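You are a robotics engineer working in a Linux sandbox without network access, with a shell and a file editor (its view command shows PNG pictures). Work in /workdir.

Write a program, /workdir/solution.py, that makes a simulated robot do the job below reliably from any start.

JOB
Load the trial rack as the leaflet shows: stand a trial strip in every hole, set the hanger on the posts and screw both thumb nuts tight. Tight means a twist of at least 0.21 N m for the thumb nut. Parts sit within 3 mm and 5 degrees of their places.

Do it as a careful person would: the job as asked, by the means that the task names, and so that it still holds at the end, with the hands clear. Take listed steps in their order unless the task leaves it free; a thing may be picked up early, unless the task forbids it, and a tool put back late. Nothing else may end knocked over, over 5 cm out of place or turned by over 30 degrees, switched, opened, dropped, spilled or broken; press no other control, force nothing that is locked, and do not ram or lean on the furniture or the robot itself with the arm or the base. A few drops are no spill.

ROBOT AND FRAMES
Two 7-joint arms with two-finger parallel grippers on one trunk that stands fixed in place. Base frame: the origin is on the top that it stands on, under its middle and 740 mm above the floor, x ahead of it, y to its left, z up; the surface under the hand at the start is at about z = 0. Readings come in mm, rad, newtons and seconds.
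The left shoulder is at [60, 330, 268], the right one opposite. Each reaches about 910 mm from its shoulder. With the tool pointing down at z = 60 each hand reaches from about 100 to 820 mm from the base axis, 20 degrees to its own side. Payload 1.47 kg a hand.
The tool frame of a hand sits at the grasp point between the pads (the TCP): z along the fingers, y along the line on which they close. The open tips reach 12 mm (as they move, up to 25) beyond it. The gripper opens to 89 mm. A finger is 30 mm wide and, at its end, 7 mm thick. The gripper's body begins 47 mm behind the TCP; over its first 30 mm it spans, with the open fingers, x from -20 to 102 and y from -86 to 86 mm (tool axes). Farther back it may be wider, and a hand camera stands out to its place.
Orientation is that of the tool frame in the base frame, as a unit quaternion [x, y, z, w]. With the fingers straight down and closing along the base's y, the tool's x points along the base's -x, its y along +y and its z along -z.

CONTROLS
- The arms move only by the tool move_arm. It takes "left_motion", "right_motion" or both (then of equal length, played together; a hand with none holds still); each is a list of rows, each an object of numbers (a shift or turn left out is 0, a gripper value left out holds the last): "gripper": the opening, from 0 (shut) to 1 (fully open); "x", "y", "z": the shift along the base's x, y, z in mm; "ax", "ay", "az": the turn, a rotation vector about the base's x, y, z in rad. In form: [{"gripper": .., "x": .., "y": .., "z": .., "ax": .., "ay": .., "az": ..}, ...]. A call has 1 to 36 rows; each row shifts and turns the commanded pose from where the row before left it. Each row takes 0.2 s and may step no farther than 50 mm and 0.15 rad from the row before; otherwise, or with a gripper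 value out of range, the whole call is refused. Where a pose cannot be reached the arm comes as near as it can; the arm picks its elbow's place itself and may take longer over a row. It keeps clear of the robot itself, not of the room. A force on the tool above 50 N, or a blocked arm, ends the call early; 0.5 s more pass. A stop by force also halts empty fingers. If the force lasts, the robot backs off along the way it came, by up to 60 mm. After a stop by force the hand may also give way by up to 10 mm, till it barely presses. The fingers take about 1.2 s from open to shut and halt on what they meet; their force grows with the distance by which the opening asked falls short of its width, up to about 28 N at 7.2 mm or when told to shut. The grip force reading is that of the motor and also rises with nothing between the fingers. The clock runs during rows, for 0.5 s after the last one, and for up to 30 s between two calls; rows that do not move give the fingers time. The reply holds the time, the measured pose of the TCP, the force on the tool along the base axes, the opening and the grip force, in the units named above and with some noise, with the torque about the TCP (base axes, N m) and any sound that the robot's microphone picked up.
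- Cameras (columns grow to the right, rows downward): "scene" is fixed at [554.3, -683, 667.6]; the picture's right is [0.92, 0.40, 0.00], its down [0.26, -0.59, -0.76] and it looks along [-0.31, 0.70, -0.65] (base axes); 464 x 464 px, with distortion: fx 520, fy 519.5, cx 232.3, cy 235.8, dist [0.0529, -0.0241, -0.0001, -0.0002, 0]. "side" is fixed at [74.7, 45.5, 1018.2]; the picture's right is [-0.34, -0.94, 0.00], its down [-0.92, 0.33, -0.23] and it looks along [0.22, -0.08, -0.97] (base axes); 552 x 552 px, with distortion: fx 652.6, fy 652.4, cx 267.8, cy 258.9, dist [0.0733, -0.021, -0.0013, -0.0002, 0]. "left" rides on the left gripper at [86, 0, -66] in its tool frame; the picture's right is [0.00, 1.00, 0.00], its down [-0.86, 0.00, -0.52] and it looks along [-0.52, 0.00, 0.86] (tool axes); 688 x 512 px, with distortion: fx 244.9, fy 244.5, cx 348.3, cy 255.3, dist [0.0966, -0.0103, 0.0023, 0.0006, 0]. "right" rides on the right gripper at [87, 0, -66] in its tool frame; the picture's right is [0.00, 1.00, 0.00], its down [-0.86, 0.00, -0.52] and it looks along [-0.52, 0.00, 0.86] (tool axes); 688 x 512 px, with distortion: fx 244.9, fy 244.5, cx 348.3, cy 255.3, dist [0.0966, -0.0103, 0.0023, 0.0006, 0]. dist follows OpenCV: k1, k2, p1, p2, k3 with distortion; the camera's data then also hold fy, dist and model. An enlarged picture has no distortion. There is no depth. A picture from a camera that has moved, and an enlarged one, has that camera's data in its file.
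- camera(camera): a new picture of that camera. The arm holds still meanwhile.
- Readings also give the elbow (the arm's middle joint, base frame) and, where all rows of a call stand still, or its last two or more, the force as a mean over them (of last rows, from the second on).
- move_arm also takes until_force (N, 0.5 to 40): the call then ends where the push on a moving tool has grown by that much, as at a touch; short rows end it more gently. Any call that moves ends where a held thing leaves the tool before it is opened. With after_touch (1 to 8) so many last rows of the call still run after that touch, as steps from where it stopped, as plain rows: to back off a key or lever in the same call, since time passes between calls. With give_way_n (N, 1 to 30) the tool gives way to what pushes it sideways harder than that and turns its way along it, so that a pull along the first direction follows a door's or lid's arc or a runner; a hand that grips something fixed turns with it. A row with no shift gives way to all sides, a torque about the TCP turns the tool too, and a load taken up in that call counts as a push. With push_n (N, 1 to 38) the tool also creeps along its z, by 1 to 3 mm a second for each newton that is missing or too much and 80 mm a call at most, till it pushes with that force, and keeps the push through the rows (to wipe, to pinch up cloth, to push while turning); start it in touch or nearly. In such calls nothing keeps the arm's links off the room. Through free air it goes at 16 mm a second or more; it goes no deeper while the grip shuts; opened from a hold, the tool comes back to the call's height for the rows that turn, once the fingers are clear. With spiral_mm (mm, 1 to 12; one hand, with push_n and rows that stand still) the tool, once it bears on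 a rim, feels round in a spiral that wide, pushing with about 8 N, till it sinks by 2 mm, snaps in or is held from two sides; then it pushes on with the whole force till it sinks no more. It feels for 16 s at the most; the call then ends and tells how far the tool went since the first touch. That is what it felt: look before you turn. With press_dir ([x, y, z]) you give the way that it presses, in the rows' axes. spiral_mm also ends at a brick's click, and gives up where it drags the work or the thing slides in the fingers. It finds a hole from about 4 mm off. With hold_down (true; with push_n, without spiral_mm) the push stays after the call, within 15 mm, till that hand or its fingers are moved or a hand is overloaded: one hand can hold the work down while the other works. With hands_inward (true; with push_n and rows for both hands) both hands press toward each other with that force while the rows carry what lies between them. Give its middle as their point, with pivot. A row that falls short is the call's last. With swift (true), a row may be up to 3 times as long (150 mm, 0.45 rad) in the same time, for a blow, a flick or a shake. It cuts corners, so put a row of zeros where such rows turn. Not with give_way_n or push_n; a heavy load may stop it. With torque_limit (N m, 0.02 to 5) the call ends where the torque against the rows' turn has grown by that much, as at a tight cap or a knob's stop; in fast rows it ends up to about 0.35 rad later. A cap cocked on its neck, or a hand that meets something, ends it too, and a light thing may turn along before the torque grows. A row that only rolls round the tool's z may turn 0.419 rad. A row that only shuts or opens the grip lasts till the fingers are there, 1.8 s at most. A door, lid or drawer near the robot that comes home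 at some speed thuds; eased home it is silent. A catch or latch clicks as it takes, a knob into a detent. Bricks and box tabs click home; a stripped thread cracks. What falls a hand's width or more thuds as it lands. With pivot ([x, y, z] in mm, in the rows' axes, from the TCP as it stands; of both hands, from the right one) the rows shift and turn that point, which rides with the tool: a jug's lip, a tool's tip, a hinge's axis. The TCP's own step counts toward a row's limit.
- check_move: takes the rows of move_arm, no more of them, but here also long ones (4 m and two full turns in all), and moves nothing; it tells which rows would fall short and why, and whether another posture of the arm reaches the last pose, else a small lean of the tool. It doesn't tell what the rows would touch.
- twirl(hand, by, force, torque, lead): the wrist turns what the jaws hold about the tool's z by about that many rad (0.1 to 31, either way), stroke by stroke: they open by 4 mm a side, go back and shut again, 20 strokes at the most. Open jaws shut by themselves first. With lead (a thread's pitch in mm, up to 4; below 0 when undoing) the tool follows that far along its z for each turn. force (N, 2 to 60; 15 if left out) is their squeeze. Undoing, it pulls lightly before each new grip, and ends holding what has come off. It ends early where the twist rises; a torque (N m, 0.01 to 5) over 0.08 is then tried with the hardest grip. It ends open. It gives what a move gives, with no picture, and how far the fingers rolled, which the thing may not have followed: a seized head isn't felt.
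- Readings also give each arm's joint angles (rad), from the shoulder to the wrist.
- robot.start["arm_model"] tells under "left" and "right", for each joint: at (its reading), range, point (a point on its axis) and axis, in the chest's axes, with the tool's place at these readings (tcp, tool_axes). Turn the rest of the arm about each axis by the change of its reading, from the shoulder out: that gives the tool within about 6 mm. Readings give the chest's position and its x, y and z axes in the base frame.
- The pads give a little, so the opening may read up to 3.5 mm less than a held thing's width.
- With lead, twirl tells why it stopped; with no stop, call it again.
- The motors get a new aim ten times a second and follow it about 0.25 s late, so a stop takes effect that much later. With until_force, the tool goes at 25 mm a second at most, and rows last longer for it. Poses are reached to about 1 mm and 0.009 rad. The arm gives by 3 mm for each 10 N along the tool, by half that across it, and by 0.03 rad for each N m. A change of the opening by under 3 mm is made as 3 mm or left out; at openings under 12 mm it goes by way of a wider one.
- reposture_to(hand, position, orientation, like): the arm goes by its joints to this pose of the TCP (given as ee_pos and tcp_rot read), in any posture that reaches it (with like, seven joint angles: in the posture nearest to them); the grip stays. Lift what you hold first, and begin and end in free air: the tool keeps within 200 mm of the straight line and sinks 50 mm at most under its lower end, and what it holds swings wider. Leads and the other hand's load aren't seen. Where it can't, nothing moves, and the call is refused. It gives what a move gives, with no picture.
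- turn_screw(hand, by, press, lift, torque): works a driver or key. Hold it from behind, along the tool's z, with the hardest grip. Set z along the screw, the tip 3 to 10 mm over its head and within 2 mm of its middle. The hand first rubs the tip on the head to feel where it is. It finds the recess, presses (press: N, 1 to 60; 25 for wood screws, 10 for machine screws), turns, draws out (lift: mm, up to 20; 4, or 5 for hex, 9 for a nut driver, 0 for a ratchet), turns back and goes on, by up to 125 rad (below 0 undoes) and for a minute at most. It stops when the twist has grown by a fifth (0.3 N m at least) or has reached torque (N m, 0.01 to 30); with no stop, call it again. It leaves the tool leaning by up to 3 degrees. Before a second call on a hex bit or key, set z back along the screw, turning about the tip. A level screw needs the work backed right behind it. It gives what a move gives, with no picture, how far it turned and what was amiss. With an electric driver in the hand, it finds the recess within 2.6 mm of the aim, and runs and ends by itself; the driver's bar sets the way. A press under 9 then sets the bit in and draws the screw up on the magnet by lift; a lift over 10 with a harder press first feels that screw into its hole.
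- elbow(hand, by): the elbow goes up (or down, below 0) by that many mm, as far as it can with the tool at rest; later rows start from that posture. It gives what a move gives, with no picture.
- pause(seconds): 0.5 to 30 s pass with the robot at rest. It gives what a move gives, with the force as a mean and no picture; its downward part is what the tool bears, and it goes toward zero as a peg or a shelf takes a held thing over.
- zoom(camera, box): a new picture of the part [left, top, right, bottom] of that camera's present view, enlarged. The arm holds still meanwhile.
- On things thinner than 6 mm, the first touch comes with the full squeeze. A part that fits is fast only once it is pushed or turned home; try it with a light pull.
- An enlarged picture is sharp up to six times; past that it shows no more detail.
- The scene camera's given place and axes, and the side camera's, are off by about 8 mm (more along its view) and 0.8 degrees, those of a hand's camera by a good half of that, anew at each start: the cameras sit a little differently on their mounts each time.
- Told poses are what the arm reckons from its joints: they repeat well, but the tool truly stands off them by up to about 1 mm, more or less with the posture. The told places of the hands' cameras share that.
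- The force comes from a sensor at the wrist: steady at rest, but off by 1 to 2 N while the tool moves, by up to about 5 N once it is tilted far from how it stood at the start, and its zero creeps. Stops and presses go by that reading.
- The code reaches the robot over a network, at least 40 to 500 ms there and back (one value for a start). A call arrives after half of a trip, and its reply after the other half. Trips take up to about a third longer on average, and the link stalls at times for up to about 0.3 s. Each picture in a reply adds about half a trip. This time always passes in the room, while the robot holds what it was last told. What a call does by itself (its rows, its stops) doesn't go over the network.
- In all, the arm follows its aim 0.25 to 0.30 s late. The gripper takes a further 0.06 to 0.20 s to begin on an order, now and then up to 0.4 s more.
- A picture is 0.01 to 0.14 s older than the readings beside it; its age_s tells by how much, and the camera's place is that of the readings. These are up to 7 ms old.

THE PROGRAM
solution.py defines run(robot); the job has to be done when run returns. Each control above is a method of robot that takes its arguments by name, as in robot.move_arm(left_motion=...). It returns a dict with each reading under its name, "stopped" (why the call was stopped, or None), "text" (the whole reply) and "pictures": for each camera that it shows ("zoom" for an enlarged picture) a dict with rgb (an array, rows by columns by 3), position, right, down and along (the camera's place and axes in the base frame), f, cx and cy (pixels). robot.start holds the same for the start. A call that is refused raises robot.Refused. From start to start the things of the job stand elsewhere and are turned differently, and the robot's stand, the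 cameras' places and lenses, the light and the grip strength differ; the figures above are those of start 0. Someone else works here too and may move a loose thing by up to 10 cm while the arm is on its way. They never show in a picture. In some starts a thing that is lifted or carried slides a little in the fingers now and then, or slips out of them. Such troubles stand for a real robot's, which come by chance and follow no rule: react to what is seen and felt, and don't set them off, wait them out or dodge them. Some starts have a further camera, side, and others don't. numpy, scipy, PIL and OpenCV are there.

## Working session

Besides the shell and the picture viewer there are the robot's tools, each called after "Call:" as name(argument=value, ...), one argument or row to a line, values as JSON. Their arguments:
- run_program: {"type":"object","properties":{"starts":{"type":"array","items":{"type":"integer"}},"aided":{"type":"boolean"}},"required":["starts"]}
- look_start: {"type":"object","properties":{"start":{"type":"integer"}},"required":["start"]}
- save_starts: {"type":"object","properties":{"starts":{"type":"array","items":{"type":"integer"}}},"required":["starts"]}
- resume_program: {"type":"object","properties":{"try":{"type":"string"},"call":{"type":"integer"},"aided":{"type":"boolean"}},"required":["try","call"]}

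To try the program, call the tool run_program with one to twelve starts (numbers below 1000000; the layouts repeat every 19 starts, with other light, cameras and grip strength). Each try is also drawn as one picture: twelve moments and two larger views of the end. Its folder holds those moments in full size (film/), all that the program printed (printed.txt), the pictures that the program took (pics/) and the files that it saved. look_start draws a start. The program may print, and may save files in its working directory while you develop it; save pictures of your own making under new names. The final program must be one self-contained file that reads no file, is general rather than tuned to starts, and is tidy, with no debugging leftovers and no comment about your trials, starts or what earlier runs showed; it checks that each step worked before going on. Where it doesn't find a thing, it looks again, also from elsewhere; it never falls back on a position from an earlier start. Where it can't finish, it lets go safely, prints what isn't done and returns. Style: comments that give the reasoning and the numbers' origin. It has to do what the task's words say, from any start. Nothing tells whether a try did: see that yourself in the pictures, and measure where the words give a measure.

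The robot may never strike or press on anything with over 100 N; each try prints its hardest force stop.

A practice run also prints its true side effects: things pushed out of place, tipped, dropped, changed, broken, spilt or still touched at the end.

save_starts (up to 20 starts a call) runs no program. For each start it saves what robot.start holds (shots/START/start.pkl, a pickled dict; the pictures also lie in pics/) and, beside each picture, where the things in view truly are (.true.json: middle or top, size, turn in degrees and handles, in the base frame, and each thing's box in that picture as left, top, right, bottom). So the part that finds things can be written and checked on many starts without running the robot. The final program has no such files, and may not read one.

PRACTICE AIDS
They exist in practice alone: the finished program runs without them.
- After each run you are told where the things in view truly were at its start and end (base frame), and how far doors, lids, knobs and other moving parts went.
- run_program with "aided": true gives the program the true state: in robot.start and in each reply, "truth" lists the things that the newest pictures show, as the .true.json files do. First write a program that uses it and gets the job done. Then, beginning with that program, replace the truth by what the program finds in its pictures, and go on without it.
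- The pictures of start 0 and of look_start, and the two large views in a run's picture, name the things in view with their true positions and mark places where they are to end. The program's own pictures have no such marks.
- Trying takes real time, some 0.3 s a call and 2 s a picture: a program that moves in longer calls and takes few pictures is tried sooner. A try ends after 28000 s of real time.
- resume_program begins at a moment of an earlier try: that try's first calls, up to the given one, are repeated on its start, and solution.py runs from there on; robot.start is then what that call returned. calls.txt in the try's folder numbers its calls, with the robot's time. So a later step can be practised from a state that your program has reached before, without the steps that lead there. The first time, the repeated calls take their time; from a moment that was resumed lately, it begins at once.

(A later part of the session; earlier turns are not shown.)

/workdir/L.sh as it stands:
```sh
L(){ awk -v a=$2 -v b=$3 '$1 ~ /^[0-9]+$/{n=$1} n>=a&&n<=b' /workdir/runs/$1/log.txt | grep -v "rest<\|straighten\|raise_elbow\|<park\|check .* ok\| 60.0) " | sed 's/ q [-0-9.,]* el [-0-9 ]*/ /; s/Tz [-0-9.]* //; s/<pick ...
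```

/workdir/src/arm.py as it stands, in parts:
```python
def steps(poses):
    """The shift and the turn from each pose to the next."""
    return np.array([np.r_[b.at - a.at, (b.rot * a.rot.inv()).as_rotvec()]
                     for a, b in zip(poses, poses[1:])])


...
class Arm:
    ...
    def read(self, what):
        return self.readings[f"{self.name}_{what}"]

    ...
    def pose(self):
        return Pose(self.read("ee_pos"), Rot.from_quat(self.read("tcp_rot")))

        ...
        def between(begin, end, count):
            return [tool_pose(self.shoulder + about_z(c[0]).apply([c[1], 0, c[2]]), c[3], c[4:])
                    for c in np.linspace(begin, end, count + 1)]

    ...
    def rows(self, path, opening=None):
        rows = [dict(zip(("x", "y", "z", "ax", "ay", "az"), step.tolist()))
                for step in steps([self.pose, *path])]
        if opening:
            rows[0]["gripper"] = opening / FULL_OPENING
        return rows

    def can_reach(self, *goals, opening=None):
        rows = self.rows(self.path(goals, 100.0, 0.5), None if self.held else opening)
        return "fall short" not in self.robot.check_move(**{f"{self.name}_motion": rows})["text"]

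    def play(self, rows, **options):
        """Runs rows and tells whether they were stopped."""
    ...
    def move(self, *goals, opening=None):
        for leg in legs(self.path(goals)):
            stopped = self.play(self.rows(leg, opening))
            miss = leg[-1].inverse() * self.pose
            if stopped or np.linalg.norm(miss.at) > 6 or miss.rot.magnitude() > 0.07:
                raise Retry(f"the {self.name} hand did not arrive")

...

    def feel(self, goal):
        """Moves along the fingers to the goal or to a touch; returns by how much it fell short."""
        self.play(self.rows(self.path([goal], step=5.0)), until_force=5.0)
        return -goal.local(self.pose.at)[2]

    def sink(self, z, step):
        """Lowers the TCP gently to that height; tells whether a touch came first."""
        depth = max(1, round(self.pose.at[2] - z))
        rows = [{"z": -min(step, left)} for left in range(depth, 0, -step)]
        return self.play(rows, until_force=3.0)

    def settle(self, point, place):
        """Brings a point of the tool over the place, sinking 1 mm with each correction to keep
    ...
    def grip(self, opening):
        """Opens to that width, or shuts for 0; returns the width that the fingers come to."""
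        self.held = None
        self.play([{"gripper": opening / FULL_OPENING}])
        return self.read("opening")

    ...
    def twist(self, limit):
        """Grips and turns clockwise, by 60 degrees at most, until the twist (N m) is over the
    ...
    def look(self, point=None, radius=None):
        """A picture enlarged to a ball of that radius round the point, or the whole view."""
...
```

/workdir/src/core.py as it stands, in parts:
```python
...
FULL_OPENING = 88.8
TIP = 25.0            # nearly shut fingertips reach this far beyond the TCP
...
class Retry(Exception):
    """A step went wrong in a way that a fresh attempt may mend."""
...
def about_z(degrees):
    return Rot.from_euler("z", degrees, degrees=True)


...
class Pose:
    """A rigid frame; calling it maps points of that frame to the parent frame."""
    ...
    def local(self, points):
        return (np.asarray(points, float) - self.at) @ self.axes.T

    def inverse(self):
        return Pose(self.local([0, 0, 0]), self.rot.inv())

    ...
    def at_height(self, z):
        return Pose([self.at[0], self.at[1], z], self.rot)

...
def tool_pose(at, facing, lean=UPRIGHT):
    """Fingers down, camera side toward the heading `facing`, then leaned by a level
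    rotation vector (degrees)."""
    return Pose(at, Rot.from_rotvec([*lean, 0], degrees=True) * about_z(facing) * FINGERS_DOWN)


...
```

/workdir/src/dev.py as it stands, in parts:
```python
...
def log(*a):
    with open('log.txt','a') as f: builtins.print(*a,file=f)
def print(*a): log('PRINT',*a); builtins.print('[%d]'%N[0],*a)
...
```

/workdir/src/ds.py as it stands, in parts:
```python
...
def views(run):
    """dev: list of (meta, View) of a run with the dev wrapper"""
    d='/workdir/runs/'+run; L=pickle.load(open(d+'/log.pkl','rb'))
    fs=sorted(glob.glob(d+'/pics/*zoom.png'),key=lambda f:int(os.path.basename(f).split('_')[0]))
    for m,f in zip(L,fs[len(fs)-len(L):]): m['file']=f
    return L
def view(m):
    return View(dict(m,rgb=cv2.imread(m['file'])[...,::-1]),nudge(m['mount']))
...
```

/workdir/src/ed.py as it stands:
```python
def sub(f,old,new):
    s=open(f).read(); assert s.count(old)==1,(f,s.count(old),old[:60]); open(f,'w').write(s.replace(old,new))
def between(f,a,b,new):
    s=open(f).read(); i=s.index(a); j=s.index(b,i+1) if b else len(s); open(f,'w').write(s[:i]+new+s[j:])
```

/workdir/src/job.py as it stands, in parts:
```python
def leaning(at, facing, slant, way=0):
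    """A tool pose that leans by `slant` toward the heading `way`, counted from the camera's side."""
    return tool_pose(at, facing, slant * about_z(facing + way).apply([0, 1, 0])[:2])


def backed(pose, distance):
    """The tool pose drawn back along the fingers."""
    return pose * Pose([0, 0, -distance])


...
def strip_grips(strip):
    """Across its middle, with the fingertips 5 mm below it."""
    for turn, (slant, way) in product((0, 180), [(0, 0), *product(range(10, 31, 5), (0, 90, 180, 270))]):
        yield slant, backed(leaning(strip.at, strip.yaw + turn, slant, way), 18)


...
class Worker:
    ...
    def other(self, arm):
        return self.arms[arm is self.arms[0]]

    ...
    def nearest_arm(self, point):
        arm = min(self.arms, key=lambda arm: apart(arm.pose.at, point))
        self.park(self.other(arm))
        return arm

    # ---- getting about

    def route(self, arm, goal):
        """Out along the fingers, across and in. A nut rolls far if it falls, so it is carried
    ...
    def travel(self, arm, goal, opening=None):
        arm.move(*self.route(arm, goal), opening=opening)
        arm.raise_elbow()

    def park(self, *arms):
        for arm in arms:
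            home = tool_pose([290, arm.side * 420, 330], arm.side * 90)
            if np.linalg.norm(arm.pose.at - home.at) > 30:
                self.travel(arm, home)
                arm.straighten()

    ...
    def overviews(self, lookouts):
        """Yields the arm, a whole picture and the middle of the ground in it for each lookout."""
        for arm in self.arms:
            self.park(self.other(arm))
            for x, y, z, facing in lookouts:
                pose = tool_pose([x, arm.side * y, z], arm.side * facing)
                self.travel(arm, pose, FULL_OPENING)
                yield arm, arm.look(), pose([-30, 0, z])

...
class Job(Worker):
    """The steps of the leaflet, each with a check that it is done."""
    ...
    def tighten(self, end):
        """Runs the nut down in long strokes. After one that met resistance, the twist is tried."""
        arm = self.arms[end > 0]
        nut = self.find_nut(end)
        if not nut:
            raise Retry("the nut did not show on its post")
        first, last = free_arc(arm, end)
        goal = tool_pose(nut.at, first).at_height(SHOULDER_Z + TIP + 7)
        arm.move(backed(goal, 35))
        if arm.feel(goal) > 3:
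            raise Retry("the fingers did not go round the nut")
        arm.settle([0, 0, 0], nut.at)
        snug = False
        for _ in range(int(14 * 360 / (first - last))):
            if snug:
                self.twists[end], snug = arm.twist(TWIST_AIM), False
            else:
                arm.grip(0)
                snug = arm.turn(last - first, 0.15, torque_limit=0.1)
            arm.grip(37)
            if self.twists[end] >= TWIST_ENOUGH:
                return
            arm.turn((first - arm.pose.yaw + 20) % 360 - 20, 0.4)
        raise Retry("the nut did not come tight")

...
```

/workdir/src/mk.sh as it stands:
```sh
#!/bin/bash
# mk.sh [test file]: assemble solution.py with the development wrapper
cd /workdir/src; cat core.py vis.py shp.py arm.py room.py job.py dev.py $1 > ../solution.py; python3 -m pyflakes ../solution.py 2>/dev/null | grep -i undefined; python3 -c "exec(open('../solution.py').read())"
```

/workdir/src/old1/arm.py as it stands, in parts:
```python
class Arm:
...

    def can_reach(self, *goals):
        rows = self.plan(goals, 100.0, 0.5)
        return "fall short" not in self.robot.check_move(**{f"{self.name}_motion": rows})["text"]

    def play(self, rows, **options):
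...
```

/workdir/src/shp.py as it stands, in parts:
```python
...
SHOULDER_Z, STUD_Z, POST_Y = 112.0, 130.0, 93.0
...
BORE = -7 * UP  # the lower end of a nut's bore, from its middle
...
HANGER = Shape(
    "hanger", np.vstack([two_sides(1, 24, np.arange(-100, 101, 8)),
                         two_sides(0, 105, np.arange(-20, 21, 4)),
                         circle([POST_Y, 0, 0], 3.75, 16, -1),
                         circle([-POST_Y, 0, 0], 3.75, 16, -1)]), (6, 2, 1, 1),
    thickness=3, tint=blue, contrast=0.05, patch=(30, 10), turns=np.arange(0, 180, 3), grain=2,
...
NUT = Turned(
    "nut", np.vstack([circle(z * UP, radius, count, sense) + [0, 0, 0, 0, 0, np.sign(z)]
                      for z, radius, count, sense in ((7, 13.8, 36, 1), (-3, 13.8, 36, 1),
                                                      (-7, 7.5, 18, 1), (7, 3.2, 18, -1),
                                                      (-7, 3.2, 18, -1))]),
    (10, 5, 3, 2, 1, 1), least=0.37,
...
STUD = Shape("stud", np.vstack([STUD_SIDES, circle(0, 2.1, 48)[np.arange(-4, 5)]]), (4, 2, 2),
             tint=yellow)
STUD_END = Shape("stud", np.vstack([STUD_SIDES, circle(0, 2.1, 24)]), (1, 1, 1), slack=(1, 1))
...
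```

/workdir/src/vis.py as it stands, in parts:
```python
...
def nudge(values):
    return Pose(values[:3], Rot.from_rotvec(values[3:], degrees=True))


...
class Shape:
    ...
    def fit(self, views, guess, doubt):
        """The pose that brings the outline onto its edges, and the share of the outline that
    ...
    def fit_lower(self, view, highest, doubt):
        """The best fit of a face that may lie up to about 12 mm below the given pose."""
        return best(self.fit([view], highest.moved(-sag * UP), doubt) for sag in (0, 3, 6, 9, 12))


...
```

```bash
cd /workdir; cat > src/s1.py <<'E'
import re,glob,sys,numpy as np
for f in sorted(sum([glob.glob('/workdir/runs/%s_*/log.txt'%r) for r in sys.argv[1:]],[])):
    S=[]
    for l in open(f):
        if ' feel<tighten' in l: S.append(dict(z=[],F=[],n=0,stop=0,T=[],t=[]))
        m=re.match(r'\d+ \d+ [LR] (turn|grip)<(twist<)?tighten\S* \[\s*(\S+)\s+(\S+)\s+(\S+?)\s*\].* F (\S+) (\S+) (\S+) Tz (\S+) op (\S+)',l)
        if m and S:
            s=S[-1]; v=list(map(float,m.groups()[2:]))
            if v[7]<30: s['z'].append(v[2]); s['F'].append(np.hypot(v[3],v[4])); s['T'].append(v[6])
            else: s['t'].append(v[6])
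            s['stop']+='torque grew' in l; s['n']+=m.group(1)=='grip' and v[7]<30
    print(f[14:26],' | '.join('z %.1f F %.1f n %d stops %d T %.2f'%(np.mean(s['z']),max(s['F']),s['n'],s['stop'],max(s['T'])-np.median(s['t'])) for s in S if s['z']))
E
python3 src/s1.py 031 032
```

```text
031_start133 z 143.7 F 4.1 n 10 stops 1 T 0.38 | z 142.5 F 6.9 n 10 stops 1 T 0.45
031_start134 z 144.4 F 2.5 n 10 stops 1 T 0.44 | z 140.7 F 4.4 n 10 stops 1 T 0.27
031_start135 z 143.6 F 2.2 n 10 stops 1 T 0.31
031_start136 z 142.9 F 2.5 n 10 stops 1 T 0.39 | z 141.8 F 1.7 n 10 stops 1 T 0.33
031_start137 z 142.4 F 3.0 n 10 stops 1 T 0.39 | z 143.0 F 4.3 n 10 stops 1 T 0.36
031_start138 z 141.4 F 2.3 n 10 stops 1 T 0.40 | z 143.1 F 5.5 n 10 stops 1 T 0.36
031_start139 z 144.2 F 3.1 n 10 stops 1 T 0.41 | z 141.3 F 4.3 n 10 stops 1 T 0.35
031_start141 z 141.2 F 3.2 n 10 stops 1 T 0.22 | z 140.5 F 2.8 n 2 stops 1 T 0.37 | z 141.7 F 4.8 n 2 stops 1 T 0.03 | z 142.7 F 5.4 n 9 stops 1 T 0.39
031_start142 z 143.7 F 3.9 n 10 stops 1 T 0.43 | z 143.3 F 3.5 n 10 stops 1 T 0.35
031_start146 z 143.0 F 3.3 n 10 stops 1 T 0.36 | z 142.0 F 1.3 n 10 stops 1 T 0.32
031_start149 
031_start150 z 143.6 F 3.0 n 10 stops 1 T 0.35 | z 140.6 F 4.2 n 5 stops 1 T 0.04 | z 140.8 F 3.9 n 2 stops 1 T 0.05 | z 140.9 F 3.0 n 2 stops 1 T 0.03 | z 140.5 F 3.1 n 2 stops 1 T 0.03
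032_start135 z 144.1 F 2.5 n 10 stops 1 T 0.37 | z 141.7 F 4.9 n 12 stops 2 T 0.35
032_start139 z 140.6 F 5.7 n 10 stops 1 T 0.41 | z 141.9 F 7.3 n 10 stops 1 T 0.42
032_start140 z 140.1 F 1.7 n 20 stops 10 T 0.13 | z 144.3 F 2.3 n 5 stops 1 T 0.36 | z 143.7 F 3.8 n 10 stops 1 T 0.46
032_start143 z 143.5 F 2.7 n 10 stops 1 T 0.34 | z 140.1 F 3.5 n 20 stops 9 T 0.14 | z 141.4 F 3.7 n 5 stops 1 T 0.40
032_start144 z 144.0 F 2.8 n 10 stops 1 T 0.49 | z 140.2 F 3.1 n 19 stops 9 T 0.10 | z 141.4 F 3.4 n 3 stops 1 T 0.36
032_start145 z 140.5 F 5.3 n 20 stops 9 T 0.16 | z 140.6 F 2.7 n 2 stops 1 T 0.42 | z 143.3 F 4.4 n 10 stops 1 T 0.44
032_start147 z 144.9 F 2.9 n 10 stops 1 T 0.37 | z 140.9 F 6.1 n 10 stops 1 T 0.39
032_start148 z 140.6 F 3.2 n 20 stops 10 T 0.13 | z 141.1 F 2.3 n 3 stops 1 T 0.35 | z 143.9 F 3.8 n 10 stops 1 T 0.29
032_start149 
032_start150 z 140.2 F 3.6 n 20 stops 9 T 0.11 | z 140.2 F 2.3 n 2 stops 1 T 0.30 | z 143.2 F 4.5 n 10 stops 1 T 0.36
032_start151 z 140.1 F 3.3 n 19 stops 10 T 0.16 | z 143.4 F 2.8 n 4 stops 1 T 0.34 | z 140.4 F 3.6 n 11 stops 2 T 0.32
```

```bash
cd /workdir; awk '$1 ~ /^[0-9]+$/{n=$1} n>=249&&n<=261' runs/027_start130/log.txt | grep -v "^ *T \|rest<" | sed 's/  */ /g' | cut -c1-220; echo; awk '$1 ~ /^[0-9]+$/{n=$1} n>=263&&n<=268||n>=618&&n<=630' runs/032_start149/log.txt | grep -v "^ *T \|rest<" | sed 's/  */ /g' | cut -c1-220; sed -n '269,274p' runs/032_start149/calls.txt | cut -c1-600; cat src/g1.py
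```

```text
249 ZOOM 35 left look<strip_stands
250 436 L move<travel<park<pick_up<stand_strip [290.1 420.6 329.8] 89.8 [-0.1 -0.2] F 0.2 0.1 -0.3 Tz 0.0 op 12.8 q -0.0,-0.2,1.4 el -122 337 503 
251 437 L straighten<park<pick_up<stand_strip [290.3 420.5 329.3] 89.6 [-0.1 -0.2] F 0.4 0.0 -0.3 Tz 0.0 op 12.8 q -0.1,-0.1,1.3 el -117 312 507 
252 check right ok
253 438 R move<travel<pick_up<stand_strip [ 248.1 -362.4 181.4] -92.8 [ 1. 25.2] F 0.0 0.7 -0.6 Tz 0.07 op 14.8 q -0.1,0.0,1.5 el -46 -316 546 
255 ZOOM 36 right look<find_near<pick_up<stand_strip
 fit strip [ 169.33 -358.89 13.13] yaw 87.7 d [-1.25 -1.87 3.13 0. 0. 0.72] share 1.00
256 445 R feel<reach_in<pick_up<stand_strip [ 200. -359.7 79.1] -92.6 [ 1. 24.8] F 0.0 0.8 -0.1 Tz 0.07 op 14.8 q -0.1,0.0,1.5 el -42 -315 547 
258 ZOOM 37 right look<pick_up<stand_strip
 fit strip [ 169.71 -359.67 15.05] yaw 87.8 d [-0.77 -0.42 1.93 0. 0. 0.06] share 1.00
259 447 R move<pick_up<stand_strip [ 198.5 -360.5 76. ] -92.0 [ 0.8 25.2] F 0.0 0.9 -0.1 Tz 0.08 op 14.8 q -0.1,0.0,1.5 el -38 -316 549 
260 450 R feel<reach_in<pick_up<stand_strip [ 177.9 -360.2 33.2] -92.1 [ 0.9 24.7] F -0.5 0.5 0.3 Tz 0.06 op 14.8 q -0.2,-0.0,1.5 el -11 -318 557 STOP stopped in row 10 (right hand): the force on the tool changed by as m
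261 451 R grip<pick_up<stand_strip [ 178. -360.2 33.2] -92.1 [ 0.9 24.7] F -0.1 0.7 -0.1 Tz 0.07 op 5.2 q -0.2,-0.0,1.5 el -11 -318 557 

263 499 L move<travel<park<choose<look_at<inspect<parts<pick_up<stand_strip [289.6 420.4 329.3] 89.8 [0.1 0.1] F 0.0 0.1 -0.8 Tz 0.0 op 12.9 q -0.0,-0.2,1.4 el -122 339 504 
264 500 L straighten<park<choose<look_at<inspect<parts<pick_up<stand_strip [289.9 420. 329. ] 90.0 [0.2 0.3] F 0.2 0.1 -0.7 Tz 0.0 op 12.9 q -0.1,-0.1,1.3 el -116 312 508 
265 check right ok
266 502 R move<travel<look_at<inspect<parts<pick_up<stand_strip [ 276.5 -297.8 333.6] -44.7 [-0. 0.3] F 0.6 -0.4 0.0 Tz -0.01 op 88.5 q 0.2,-0.0,0.9 el -133 -362 492 
268 ZOOM 36 right look<look_at<inspect<parts<pick_up<stand_strip
 best [ 167.22 -359.75 12.55] yaw 87.6 tilt 0.0 to 0 share 1.00
618 check right right hand would fall short: row 4 (row 4: the arm would meet the robot's body; short by 57.0 mm and 0.0 rad; no clear posture reaches the last pose from here)
619 check right right hand would fall short: row 9 (row 9: the arm would meet the robot's body; short by 58.0 mm and 0.0 rad; no clear posture reaches the last pose from here)
620 check right right hand would fall short: row 5 (row 5: the arm would meet the robot's body; short by 74.0 mm and 0.035 rad; no clear posture reaches the last pose from here)
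621 check right right hand would fall short: row 9 (row 9: the arm would meet the robot's body; short by 74.0 mm and 0.035 rad; no clear posture reaches the last pose from here)
622 check right right hand would fall short: row 4 (row 4: the arm would meet the robot's body; short by 74.0 mm and 0.0 rad; no clear posture reaches the last pose from here)
623 check right right hand would fall short: row 9 (row 9: the arm would meet the robot's body; short by 75.0 mm and 0.0 rad; no clear posture reaches the last pose from here)
624 check left left hand would fall short: row 13, 14, 15 (row 13: the arm would meet the other arm; short by 54.0 mm and 0.14 rad; no clear posture reaches the last pose from here)
625 check left left hand would fall short: row 13, 14, 15, 16 (row 13: the arm is stretched; short by 80.0 mm and 0.209 rad; no clear posture reaches the last pose from here)
626 check right right hand would fall short: row 5 (row 5: the arm would meet the robot's body; short by 75.0 mm and 0.0 rad; no clear posture reaches the last pose from here)
627 check right right hand would fall short: row 9 (row 9: the arm would meet the robot's body; short by 75.0 mm and 0.0 rad; no clear posture reaches the last pose from here)
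628 check right ok
629 1117 R move<travel<look_at<inspect<parts<pick_up<stand_strip [ 444.4 -521.5 334.2] -105.0 [0.1 0.1] F 1.0 -0.1 0.4 Tz 0.0 op 88.8 q -0.2,-0.2,1.4 el 58 -342 565 
269 504.3 s check_move
270 504.5 s check_move
271 504.8 s check_move
272 505.0 s check_move
273 507.1 s move_arm
274 508.2 s reposture_to
import pickle,glob,json,time
exec(open('../solution.py').read().split('# ---------------- dev')[0])
import ds
np.set_printoptions(precision=0,suppress=True)
class R: pass
def setup(s):
    r=R(); r.start=pickle.load(open(f'../shots/{s}/start.pkl','rb')); r.check_move=lambda **k:{'text':''}
    d=[d for d in sorted(glob.glob('../runs/02[57]_start*')) if int(d.split('start')[1])%19==s][-1]
    L=ds.views(d[8:]); last={m['cam']:m for m in L}
    j=Job(r); j.park=lambda *a:0; j.room.rack=nudge(last['left']['rack'])
    O=[(None,View(dict(m,rgb=cv2.imread(m['file'])[...,::-1]),nudge(last[m['cam']]['mount'])),nudge(m['tool'])([-30,0,330])) for m in L[:4]][::-1]
    j.room.measure_leaflet([o[1] for o in O])
    T={}
    for f in glob.glob(f'../shots/{s}/pics/*.true.json'):
        for t in json.load(open(f))['things']: T[(t['name'],tuple(t['centre']))]=t
    j.room.rails=[Pose(k[1],about_z(t['yaw'])) for k,t in T.items() if 'strip' in k[0]]
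    return j,T,O
if __name__=='__main__':
  for s in range(19):
    j,T,O=setup(s); j.note_leads(NUT,O); t0=time.time()
    H=[Pose([*k[1][:2],3],about_z(t['yaw'])) for k,t in T.items() if 'hanger' in k[0]][0]; o=[]
    for k,t in T.items():
        sh=STRIP if 'strip' in k[0] else NUT if 'nut' in k[0] else HANGER
        j.room.hanger=hanger_place(j.room.rack,112) if sh is NUT else H
        p=Pose([*k[1][:2],{STRIP:15,NUT:7,HANGER:3}[sh]],about_z(0 if sh is NUT else t['yaw']))
        c=j.choose_grip(sh,p)
        if not c: o.append((k,'NONE')); continue
        f,le=facing_and_lean(c[1]); g=j.room.gap(c[1](hand_points(PICKS[sh].opening)),p.at); le=np.linalg.norm(le)
        if sh is not STRIP or le>16 or g<20 or c[0].side*k[1][1]<0: o.append('%s(%d,%d) %s f%d l%d g%d'%(sh.name[0],*k[1][:2],c[0].name[0],f,round(le),min(g,99)))
    print(s,'%.0f %.1f'%(j.room.foot[1],np.degrees(j.room.foot[0])),'%.0fs'%(time.time()-t0),[min(int(apart(l.at,k[1])) for k in T if 'nut' in k[0]) for l in j.leads[NUT]],*o,sep='|')
```

```bash
cd /workdir/src; cat > e3.py <<'E'
from ed import *
between('arm.py',"    def feel(","    def sink(",'''    def feel(self, goal):
        """Moves along the fingers to the goal or to a touch; returns by how much it fell short.
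        A stop takes effect 0.3 s late, so the last 16 mm go in slow steps."""
        path = self.path([goal], step=2.0, turn=0.013)
        self.play(self.rows(path[:-8:10] + path[-8:]), until_force=5.0)
        return -goal.local(self.pose.at)[2]

''')
sub('job.py','''        goal = tool_pose(nut.at, first).at_height(SHOULDER_Z + TIP + 7)
        arm.move(backed(goal, 35))
        if arm.feel(goal) > 3:
            raise Retry("the fingers did not go round the nut")
        arm.settle([0, 0, 0], nut.at)
''','''        # The fingertips stay 5 mm above the hanger, where they would add to the twist.
        goal = tool_pose(nut.at, first).at_height(SHOULDER_Z + HANGER.thickness + 5 + TIP)
        arm.move(backed(goal, 35))
        if arm.feel(backed(goal, 4)) > 3:
            raise Retry("the fingers did not go round the nut")
        arm.settle([0, 0, 0], nut.at)
        arm.sink(goal.at[2], 1)
''')
sub('job.py','''            self.park(self.other(arm))
            if arm.can_reach(''','''            self.park(self.other(arm))
            if not arm.held and arm.read("opening") > opening + 3:
                arm.grip(opening)  # the check counts the fingers as wide as they stand
            if arm.can_reach(''')
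E
python3 e3.py; cat > t10.py <<'E'
def test(robot):
    job=Job(robot); job.park(*job.arms); a=job.arms[1]
    a.move(tool_pose([276.5,-297.8,333.6],-44.7))
    for op in (88,15):
        a.grip(op)
        for ask in (None,15,88):
          print(op,ask,[(x,[int(a.can_reach(*job.route(a,backed(leaning([x,-359,13],-92.4,sl,90),18)),opening=ask)) for sl in (-20,-25,-30,20,25,30,35,40)]) for x in (150,160,167,180)])
E
./mk.sh t10.py
```

```text
(no output)
```

Call:
run_program(
  starts=[149],
  aided=true,
)

```text
start 149: the program ran to its end; ended at 70 s after 201 calls; force stops 0; side effects: none; picture: runs/033_start149/film.png
truly, at the start (base frame, mm): trial strip middle [147.0, 113.0, 14.0], turned -91.0 degrees; trial strip middle [182.0, 111.0, 14.0], turned -90.0 degrees; trial strip middle [216.0, 112.0, 14.0], turned -89.0 degrees; trial strip middle [250.0, 118.0, 14.0], turned -85.0 degrees; trial strip middle [284.0, 117.0, 14.0], turned -87.0 degrees; trial strip middle [318.0, 111.0, 14.0], turned -89.0 degrees; trial strip middle [352.0, 120.0, 14.0], turned -85.0 degrees; trial strip middle [170.0, -359.0, 14.0], turned -92.0 degrees; trial strip middle [199.0, -358.0, 14.0], turned -93.0 degrees; trial strip middle [238.0, -355.0, 14.0], turned -84.0 degrees; trial strip middle [267.0, -353.0, 14.0], turned -95.0 degrees; trial strip middle [301.0, -353.0, 14.0], turned -95.0 degrees; trial strip middle [355.0, -353.0, 14.0], turned -83.0 degrees; rack hanger middle [140.0, -55.0, 66.0], turned -90.0 degrees; thumb nut middle [69.0, -217.0, 7.0], turned 76.0 degrees; thumb nut middle [377.0, -177.0, 7.0], turned -99.0 degrees
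truly, at the end (base frame, mm): trial strip middle [147.0, 113.0, 14.0], turned -91.0 degrees; trial strip middle [182.0, 111.0, 14.0], turned -90.0 degrees; trial strip middle [216.0, 112.0, 14.0], turned -89.0 degrees; trial strip middle [250.0, 118.0, 14.0], turned -85.0 degrees; trial strip middle [284.0, 117.0, 14.0], turned -87.0 degrees; trial strip middle [318.0, 111.0, 14.0], turned -89.0 degrees; trial strip middle [352.0, 120.0, 14.0], turned -85.0 degrees; trial strip middle [170.0, -359.0, 14.0], turned -92.0 degrees; trial strip middle [199.0, -358.0, 14.0], turned -93.0 degrees; trial strip middle [238.0, -355.0, 14.0], turned -84.0 degrees; trial strip middle [267.0, -353.0, 14.0], turned -95.0 degrees; trial strip middle [301.0, -353.0, 14.0], turned -95.0 degrees; trial strip middle [355.0, -353.0, 14.0], turned -83.0 degrees; rack hanger middle [140.0, -55.0, 66.0], turned -90.0 degrees; thumb nut middle [69.0, -217.0, 7.0], turned 76.0 degrees; thumb nut middle [377.0, -177.0, 7.0], turned -99.0 degrees
[40] 88 None [(150, [0, 0, 0, 0, 0, 0, 0, 0]), (160, [0, 0, 0, 0, 0, 0, 0, 0]), (167, [0, 0, 0, 0, 0, 0, 0, 0]), (180, [0, 0, 0, 0, 0, 0, 1, 1])]
[72] 88 15 [(150, [0, 0, 0, 0, 0, 0, 0, 0]), (160, [0, 0, 0, 0, 0, 0, 0, 0]), (167, [0, 0, 0, 0, 0, 0, 0, 0]), (180, [0, 0, 0, 0, 0, 0, 1, 1])]
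[104] 88 88 [(150, [0, 0, 0, 0, 0, 0, 0, 0]), (160, [0, 0, 0, 0, 0, 0, 0, 0]), (167, [0, 0, 0, 0, 0, 0, 0, 0]), (180, [0, 0, 0, 0, 0, 0, 1, 1])]
[137] 15 None [(150, [0, 0, 0, 0, 0, 0, 0, 1]), (160, [0, 0, 0, 0, 0, 1, 1, 1]), (167, [0, 0, 0, 0, 1, 1, 1, 1]), (180, [0, 0, 0, 1, 1, 1, 1, 1])]
[169] 15 15 [(150, [0, 0, 0, 0, 0, 0, 0, 1]), (160, [0, 0, 0, 0, 0, 1, 1, 1]), (167, [0, 0, 0, 0, 1, 1, 1, 1]), (180, [0, 0, 0, 1, 1, 1, 1, 1])]
[201] 15 88 [(150, [0, 0, 0, 0, 0, 0, 0, 1]), (160, [0, 0, 0, 0, 0, 1, 1, 1]), (167, [0, 0, 0, 0, 1, 1, 1, 1]), (180, [0, 0, 0, 1, 1, 1, 1, 1])]
real 106 s
```

```bash
cd /workdir/src; cat > e4.py <<'E'
from ed import *
sub('arm.py','''    def can_reach(self, *goals, opening=None):
        rows = self.rows(self.path(goals, 100.0, 0.5), None if self.held else opening)
''','''    def can_reach(self, *goals):
        """With the fingers as wide as they now stand."""
        rows = self.rows(self.path(goals, 100.0, 0.5))
''')
sub('job.py','''            if not arm.held and arm.read("opening") > opening + 3:
                arm.grip(opening)  # the check counts the fingers as wide as they stand
            if arm.can_reach(*self.route(arm, pose), opening=opening):''','''            if not arm.held and abs(arm.read("opening") - opening) > 3:
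                arm.grip(opening)
            if arm.can_reach(*self.route(arm, pose)):''')
sub('job.py','''    """Across its middle, with the fingertips 5 mm below it."""
    for turn, (slant, way) in product((0, 180), [(0, 0), *product(range(10, 31, 5), (0, 90, 180, 270))]):
''','''    """Across its middle, with the fingertips 5 mm below it."""
    along, across = product(range(10, 31, 5), (0, 180)), product(range(10, 41, 5), (90, 270))
    for turn, (slant, way) in product((0, 180), [(0, 0), *along, *across]):
''')
sub('job.py',"        self.travel(arm, pose, FULL_OPENING)\n        return arm, arm.look(target, radius)","        self.travel(arm, pose)\n        return arm, arm.look(target, radius)")
E
python3 e4.py; ./mk.sh; cd ..; for d in runs/032_*; do echo -n "${d:9} nuts: "; awk '/move<seat<start_nut/{n++} /grip<start_nut/{printf "%d ", (n+1)/2; n=0} /move<seat<set_hanger/{h++} /grip<set_hanger/{printf "H%d ", (h+1)/2; h=0} /move<seat<stand_strip/{s++} /grip<stand_strip/{o=o (s+1)/2 ","; s=0} END{printf " strips %s", o}' $d/log.txt; echo -n " rails: $(grep -c 'move<pick_up<stand_strip' $d/log.txt) overviews: $(grep -c 'ZOOM.*overviews' $d/log.txt) inspect: $(grep -c 'ZOOM.*inspect' $d/log.txt) short: $(grep -c 'fall short' $d/log.txt)"; echo; done; grep -h "grip<pick_up<start_nut" -A1 runs/032_*/log.txt | sed 's/ F .*//; s/  */ /g' | head -40
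```

```text
start135 nuts: H1 1 6  strips 2,1,1,1,1,1,1,1,1,1,2,1,1, rails: 13 overviews: 4 inspect: 19 short: 0
start139 nuts: H1 2 6  strips 1,2,2,1,1,1,1,2,2,3,1,6,1, rails: 15 overviews: 4 inspect: 19 short: 0
start140 nuts: H1 1 1  strips 1,1,1,3,1,1,1,1,1,1,1,1,1, rails: 13 overviews: 4 inspect: 19 short: 0
start143 nuts: H1 1 2  strips 1,1,1,1,1,1,3,1,2,1,1,1,1, rails: 14 overviews: 14 inspect: 21 short: 0
start144 nuts: H1 4 1  strips 1,1,1,1,1,1,1,1,1,2,1,1,2, rails: 13 overviews: 4 inspect: 19 short: 4
start145 nuts: H1 2 6  strips 1,1,1,1,1,1,1,2,1,1,2,1,1, rails: 13 overviews: 4 inspect: 19 short: 0
start147 nuts: H1 1 1  strips 1,1,1,1,1,1,2,1,2,2,1,3,1, rails: 13 overviews: 4 inspect: 19 short: 0
start148 nuts: H1 1 1  strips 1,1,1,1,1,1,1,1,1,1,2,1,1, rails: 13 overviews: 4 inspect: 19 short: 0
start149 nuts:  strips 1,1,1,1,1,1,1,1,1,1,1,1, rails: 12 overviews: 20 inspect: 21 short: 58
start150 nuts: H1 1 2  strips 1,1,1,3,1,2,1,2,1,2,1,2,1, rails: 13 overviews: 4 inspect: 19 short: 0
start151 nuts: H1 1 1  strips 1,1,1,1,1,1,1,1,1,1,2,1,1, rails: 13 overviews: 4 inspect: 19 short: 0
652 1362 L grip<pick_up<start_nut [223.4 103. 28.4] 179.7 [ 0.1 -10. ]
653 check left ok
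--
744 1605 R grip<pick_up<start_nut [110.4 -81.8 26.8] -4.9 [-0.1 0. ]
745 check right ok
--
754 1210 L grip<pick_up<start_nut [258.1 40.2 26.7] -177.9 [ 0.2 -0.3]
755 check left ok
--
865 1438 L move<travel<park<choose<choose_grip<pick_up<start_nut [289.8 420.4 329.3] 89.8 [-0.2 -0.1]
866 1439 L raise_elbow<travel<park<choose<choose_grip<pick_up<start_nut [290.6 420. 330. ] 89.8 [-0.2 0. ]
867 1440 L straighten<park<choose<choose_grip<pick_up<start_nut [290.6 420. 330.1] 89.8 [-0.2 0. ]
868 check right ok
--
877 1460 R grip<pick_up<start_nut [158. -92.5 26.5] -8.3 [0.3 0.3]
878 check right ok
--
645 1091 R grip<pick_up<start_nut [489. -76.8 26.6] -166.0 [0.5 0.1]
646 check right ok
--
968 1566 L grip<pick_up<start_nut [193.9 192.4 28.7] 65.7 [ 9.2 -4.1]
969 check left ok
--
690 1135 L grip<pick_up<start_nut [460.9 87.5 27.8] 51.6 [-7.7 6.2]
691 1136 L grip<pick_up<start_nut [460.9 87.5 27.8] 51.6 [-7.7 6.2]
PRINT Trying again: the nut was not gripped squarely.
--
707 1174 L move<travel<park<choose<choose_grip<pick_up<start_nut [289.6 419.4 331.2] 89.8 [0.1 0.1]
708 1174 L straighten<park<choose<choose_grip<pick_up<start_nut [289.8 419.3 331.2] 89.7 [0.1 0.2]
709 check right ok
--
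717 1194 R grip<pick_up<start_nut [475.8 37.8 27.5] -50.6 [-0.1 0.3]
718 check right ok
--
817 1408 L grip<pick_up<start_nut [375.8 426.8 26. ] 26.0 [-0.2 -0.2]
818 check left ok
--
642 1071 L move<travel<park<choose<choose_grip<pick_up<start_nut [289.6 420.4 330.7] 90.3 [-0.2 -0. ]
643 1072 L straighten<park<choose<choose_grip<pick_up<start_nut [289.8 420.3 331.1] 90.2 [-0.2 -0. ]
644 check right right hand would fall short: row 11, 12, 13, 14 (row 11: the arm would meet the other arm; short by 9.0 mm and 0.0 rad; no clear posture reaches the last pose from here; 
```

```bash
cd /workdir/src; cat > s2.py <<'E'
from ds import *
import re,sys
def P(l):
    m=re.search(r'\[\s*(\S+)\s+(\S+)\s+(\S+?)\s*\] (\S+) \[\s*(\S+)\s+(\S+?)\s*\]',l); v=list(map(float,m.groups())); return tool_pose(v[:3],v[3],v[4:])
R=[]
for f in sorted(sum([glob.glob('/workdir/runs/%s_*/log.txt'%r) for r in sys.argv[1:]],[])):
    L=views(f[14:-8]); T=[]
    for l in open(f):
        if 'ZOOM' in l and 'sight<seat<start_nut' in l:
            m=L[int(l.split()[2])]; v=view(m); tool=nudge(m['tool']); rack=nudge(m['rack']); e=np.sign(rack.local(tool.at)[1])
            nut,q=NUT.fit_lower(v,tool*nudge(m['held']),(2,2,2,0,0,0)); held=tool.inverse()*nut
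            stud=Pose(rack([0,e*93,70]),about_z(tool.yaw+180))
            for S in STUD,STUD_END: stud,_=S.fit([v],stud,(2,2,0,0,0,0))
            T.append('\n   pic %s %s f%d held %s q%.2f:'%(l.split()[2],m['cam'][0],tool.yaw,held.at.round(1),q))
        if 'move<seat<start_nut' in l or ' grip<start_nut' in l:
            if last is not None: ok='grip' in l; d=stud.local(last(held(BORE))); d0=stud.local(pre(held(BORE))); T.append('%s%s'%(np.r_[d0[:2],d[2]].round(1),'OK' if ok else '')); R.append(np.r_[d0[:2],d,ok])
            last=None
        elif 'rest<settle<seat<start_nut' in l or ' settle<seat<start_nut' in l: pre=P(l)
        elif 'sink<seat<start_nut' in l: last=P(l)
        elif 'ZOOM' in l: last=None
    print(f[14:-8],*T)
R=np.array(R); print(R[R[:,5]>0].mean(0),R[R[:,5]>0].std(0))
E
python3 s2.py 031 032 | sed 's/  */ /g'; cd ..; . ./L.sh; L 032_start143 683 706 170
```

```text
031_start133 
 pic 77 r f84 held [-1.2 0.6 20.9] q0.47: [-0. 0.1 -9. ]OK 
 pic 85 r f-39 held [ 3.4 0.7 21.6] q0.60: [ 0.4 0.5 -8.8]OK
031_start134 
 pic 77 l f34 held [ 8.6 1.9 19.5] q0.44: [ 0.1 -0.4 -9.3]OK 
 pic 84 r f-36 held [ 4.5 0.4 21.9] q0.45: [ 0.2 0.1 -8.7]OK
031_start135 
 pic 115 r f86 held [ 0.4 -0.5 20.4] q0.45: [ 0.3 -0.2 -9.9]OK
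031_start136 
 pic 81 r f85 held [-2.2 0.4 21.3] q0.43: [ 0.2 -0.7 -8.7]OK 
 pic 88 l f-83 held [-2.3 -0.3 19.7] q0.49: [ 0.1 -0.4 -8.7]OK
031_start137 
 pic 79 l f40 held [-5.9 -1.9 19.5] q0.50: [ 0.8 -0.6 -9.1]OK 
 pic 86 r f-36 held [ 0.9 0.1 21. ] q0.56: [-0.3 0.7 -8.9]OK
031_start138 
 pic 78 l f34 held [-1.7 -1.6 20.7] q0.52: [-0.1 -0.2 -9.6]OK 
 pic 85 r f-36 held [ 2.3 -0.9 21.3] q0.56: [ 0.4 0.5 -8.7]OK
031_start139 
 pic 77 l f34 held [-0.7 1. 19.7] q0.44: [ 0. 0.3 -9.6]OK 
 pic 84 r f-42 held [ 0.2 1.3 21.4] q0.47: [ 0.1 -1.3 -1.1] 
 pic 85 r f-43 held [ 0.7 1.1 20.5] q0.45: [ 0.6 -1.9 -0.2] [-0.3 -1.6 -0.4] [ 0.1 -2.4 -0.4] 
 pic 86 r f-42 held [ 0.8 1.1 20.6] q0.46: [ 1. -1.6 -0.3] [-0.1 -1.8 -0.6] [-0.2 -0.9 -0.3] [-0.8 -1.3 -0.3] 
 pic 87 r f-42 held [ 0.7 1.2 20.3] q0.45: [-1.5 -2.6 -0.1] [-0.4 -3. 0. ] [ 0.4 -2.7 -0.3] [ 2. -2.5 -0.1] 
 pic 88 r f-42 held [ 0.9 1. 20.5] q0.46: [ 1.7 -1.3 -0.3] [ 2. -0.7 -0.3] [ 0.5 0. -9.2]OK
031_start141 
 pic 78 l f39 held [-8.2 -1.2 19.6] q0.54: [-0.1 -0.3 -9.4]OK 
 pic 86 l f-84 held [-2.2 1.6 21.6] q0.48: [-0. -0. -9.]OK
031_start142 
 pic 76 r f84 held [-3.1 0.8 20.8] q0.53: [-0.6 0.2 -8.3]OK 
 pic 96 l f-85 held [ 2.2 -2. 21.5] q0.52: [ 0.2 0.3 -9. ]OK
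031_start146 
 pic 78 r f83 held [-0.6 0.6 19.3] q0.45: [-0.3 -0.3 -9. ]OK 
 pic 85 l f-90 held [-1. -1.1 20.6] q0.54: [ 0.1 0.2 -9.5]OK
031_start149
031_start150 
 pic 84 l f31 held [-1.7 1.2 21.4] q0.49: [ 0.2 -0.2 -9.7]OK 
 pic 91 r f-40 held [ 3.7 0.9 21.7] q0.46: [ 0.4 0.1 -9.5]OK
032_start135 
 pic 76 l f-179 held [-6. -1.2 22.7] q0.49: [-0. -0. -9.1]OK 
 pic 83 r f0 held [-0.1 -0.2 20.4] q0.45: [-0. 0.2 -1. ] 
 pic 84 r f0 held [-0.1 0.1 20.1] q0.45: [-0.1 0. -1. ] 
 pic 85 r f0 held [-0.1 0.2 20.1] q0.45: [-0.6 0.3 -0.5] [-0.4 -0.5 -0.5] 
 pic 86 r f0 held [ 0.3 -0. 20.4] q0.46: [ 0.6 -0.6 -2. ] 
 pic 87 r f0 held [ 0.5 -0.2 19.9] q0.44: [ 1.1 -0.2 -9.6]OK
032_start139 
 pic 83 l f-179 held [-0.3 -0.9 20.2] q0.45: [-0.1 -0.4 -0.8] 
 pic 84 l f179 held [-0.2 -1.2 20.3] q0.44: [ 0.1 0.2 -9.8]OK 
 pic 91 r f0 held [-0.9 0.8 20.3] q0.50: [ 0. 0.2 -1.8] 
 pic 92 r f0 held [-0.6 1.2 19.9] q0.50: [ 0.1 -0. -1.5] 
 pic 93 r f0 held [-0.7 0.9 19.8] q0.49: [-1. -0.1 -1.3] 
 pic 94 r f0 held [-0.5 1.1 20.1] q0.50: [-0.5 -0.5 -0.7] 
 pic 95 r f0 held [-0.6 1.1 20. ] q0.50: [ 0.6 -0.9 -1.7] 
 pic 96 r f0 held [-0.6 1.2 19.4] q0.50: [ 0.7 -0.1 -9.3]OK
032_start140 
 pic 76 r f180 held [ 1.5 -0.4 20.4] q0.43: [ -0.2 -0.1 -10.3]OK 
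 pic 84 l f0 held [-1.8 0.4 21.5] q0.44: [ 0.1 0.1 -9.3]OK
032_start143 
 pic 91 r f0 held [-0.4 0.6 20.6] q0.49: [ 0.1 -0.6 -9.1]OK 
 pic 98 l f0 held [ 0.3 1.2 19.4] q0.47: [-0.2 0.1 -1.5] 
 pic 99 l f0 held [ 0.2 1.4 19.5] q0.44: [-0.2 0.1 -9.7]OK
032_start144 
 pic 77 l f0 held [ 4.8 -1.7 21.5] q0.50: [0.9 0.1 0.4] [ 0.5 0.4 -0.4] [-0.7 0.1 -0.1] [-0.2 -0.2 -8.4]OK 
 pic 84 r f-89 held [-1.9 0.1 20.5] q0.46: [ 0.2 -0.1 -9.4]OK
032_start145 
 pic 78 l f14 held [-0.3 -0.5 20.7] q0.50: [ 0. 0.2 -1.2] 
 pic 79 l f15 held [-0.2 -0.7 20.7] q0.50: [ 0.2 -0.2 -9.2]OK 
 pic 87 r f0 held [-1.3 -0.1 21.1] q0.50: [ 0.1 -0.2 -1.7] 
 pic 88 r f0 held [-0.9 -0.3 20.7] q0.50: [-1. -0. -0.8] 
 pic 89 r f0 held [-1.3 -0.4 20.9] q0.50: [-0.9 0.4 -1.1] 
 pic 90 r f0 held [-1.4 -0.3 21.2] q0.50: [ 0.6 -1. -1.3] 
 pic 91 r f0 held [-0.9 -0.2 20.7] q0.50: [ 0.6 -0.6 -1.6] 
 pic 92 r f0 held [-1.4 -0.2 20.7] q0.50: [ 0.9 -0.2 -10.4]OK
032_start147 
 pic 80 l f0 held [ 0.2 -1.2 21.4] q0.51: [-0.1 0.2 -9.6]OK 
 pic 87 l f0 held [ 4.2 -1.4 21.2] q0.49: [ 0.1 -0. -8.8]OK
032_start148 
 pic 77 r f60 held [ 2.1 -0.8 21.5] q0.46: [ 0.1 -0.1 -9.8]OK 
 pic 85 l f0 held [-2.8 -1. 22.1] q0.46: [ 1.1 0.3 -8.7]OK
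032_start149
032_start150 
 pic 81 l f179 held [ 0.6 -1.4 19.9] q0.45: [-0.3 -0.2 -9.9]OK 
 pic 89 r f0 held [ 2.8 0.8 21.7] q0.48: [ 0. 0.1 -0.9] 
 pic 90 r f0 held [ 2.4 0.8 21.6] q0.47: [ 0.1 0.2 -9.4]OK
032_start151 
 pic 77 l f0 held [-1.4 0.1 20.6] q0.48: [ 0.1 -0.1 -9. ]OK 
 pic 85 l f0 held [ 0.1 0.5 19.9] q0.51: [ 0.1 0.2 -9.2]OK
[ 0.16 -0.03 0.07 -0. -9.26 1. ] [0.35 0.29 0.38 0.32 0.47 0. ]
683 1119 L move<travel [489.1 125.4 295. ] 51.6 [-7.7 6.2] F 0.6 0.6 0.0 op 39.5 
684 1126 L feel<reach_in [471. 99.7 121.8] 52.0 [-7.8 6.1] F 0.6 0.4 0.1 op 39.5 
685 1129 L feel<reach_in [467.3 95. 83.2] 52.0 [-7.8 6.1] F 0.7 0.3 0.2 op 39.5 
687 ZOOM 86 left look
 fit nut [459.94 86.19 7.12] yaw -1.8 d [ 0.2 -1.06 -0.56 0. 0. 0. ] share 0.46
688 1131 L move [466.3 94.2 76.8] 52.0 [-7.8 6.1] F 0.6 0.4 0.0 op 39.5 
689 1133 L feel<reach_in [460.8 87.7 27.6] 51.6 [-7.7 6.2] F 0.4 0.7 -0.1 op 39.5 
690 1135 L grip [460.9 87.5 27.8] 51.6 [-7.7 6.2] F 0.8 0.6 -0.3 op 0.0 
691 1136 L grip [460.9 87.5 27.8] 51.6 [-7.7 6.2] F 0.9 0.5 -0.4 op 40.1 
PRINT Trying again: the nut was not gripped squarely.
694 1148 R move<travel<find_nut [354.6 171.7 210.1] 87.2 [-0.1 0.2] F 0.2 0.3 0.1 op 36.9 
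696 ZOOM 87 right look<find_nut
 T thumb nut (476.0, 38.0, 7.0) -8.0 0
 fit nut [349.7 171.45 131.36] yaw 0.0 d [-4.98 -0.89 6.36 0. 0. 0. ] share 0.16
700 1158 L move<travel<look_at<inspect<parts [309.3 224.6 334.6] 75.2 [-0.1 -0.1] F 0.7 0.3 -0.3 op 88.7 
702 ZOOM 88 left look<look_at<inspect<parts
704 1164 L move<travel<look_at<inspect<parts [261.4 42.6 333.9] -105.4 [0.1 0.2] F 0.6 0.6 0.2 op 88.7 
706 ZOOM 89 left look<look_at<inspect<parts
 best [474.05 37.1 7.73] yaw 61.9 tilt 0.9 to 40 share 0.39 next 179 0.31
```

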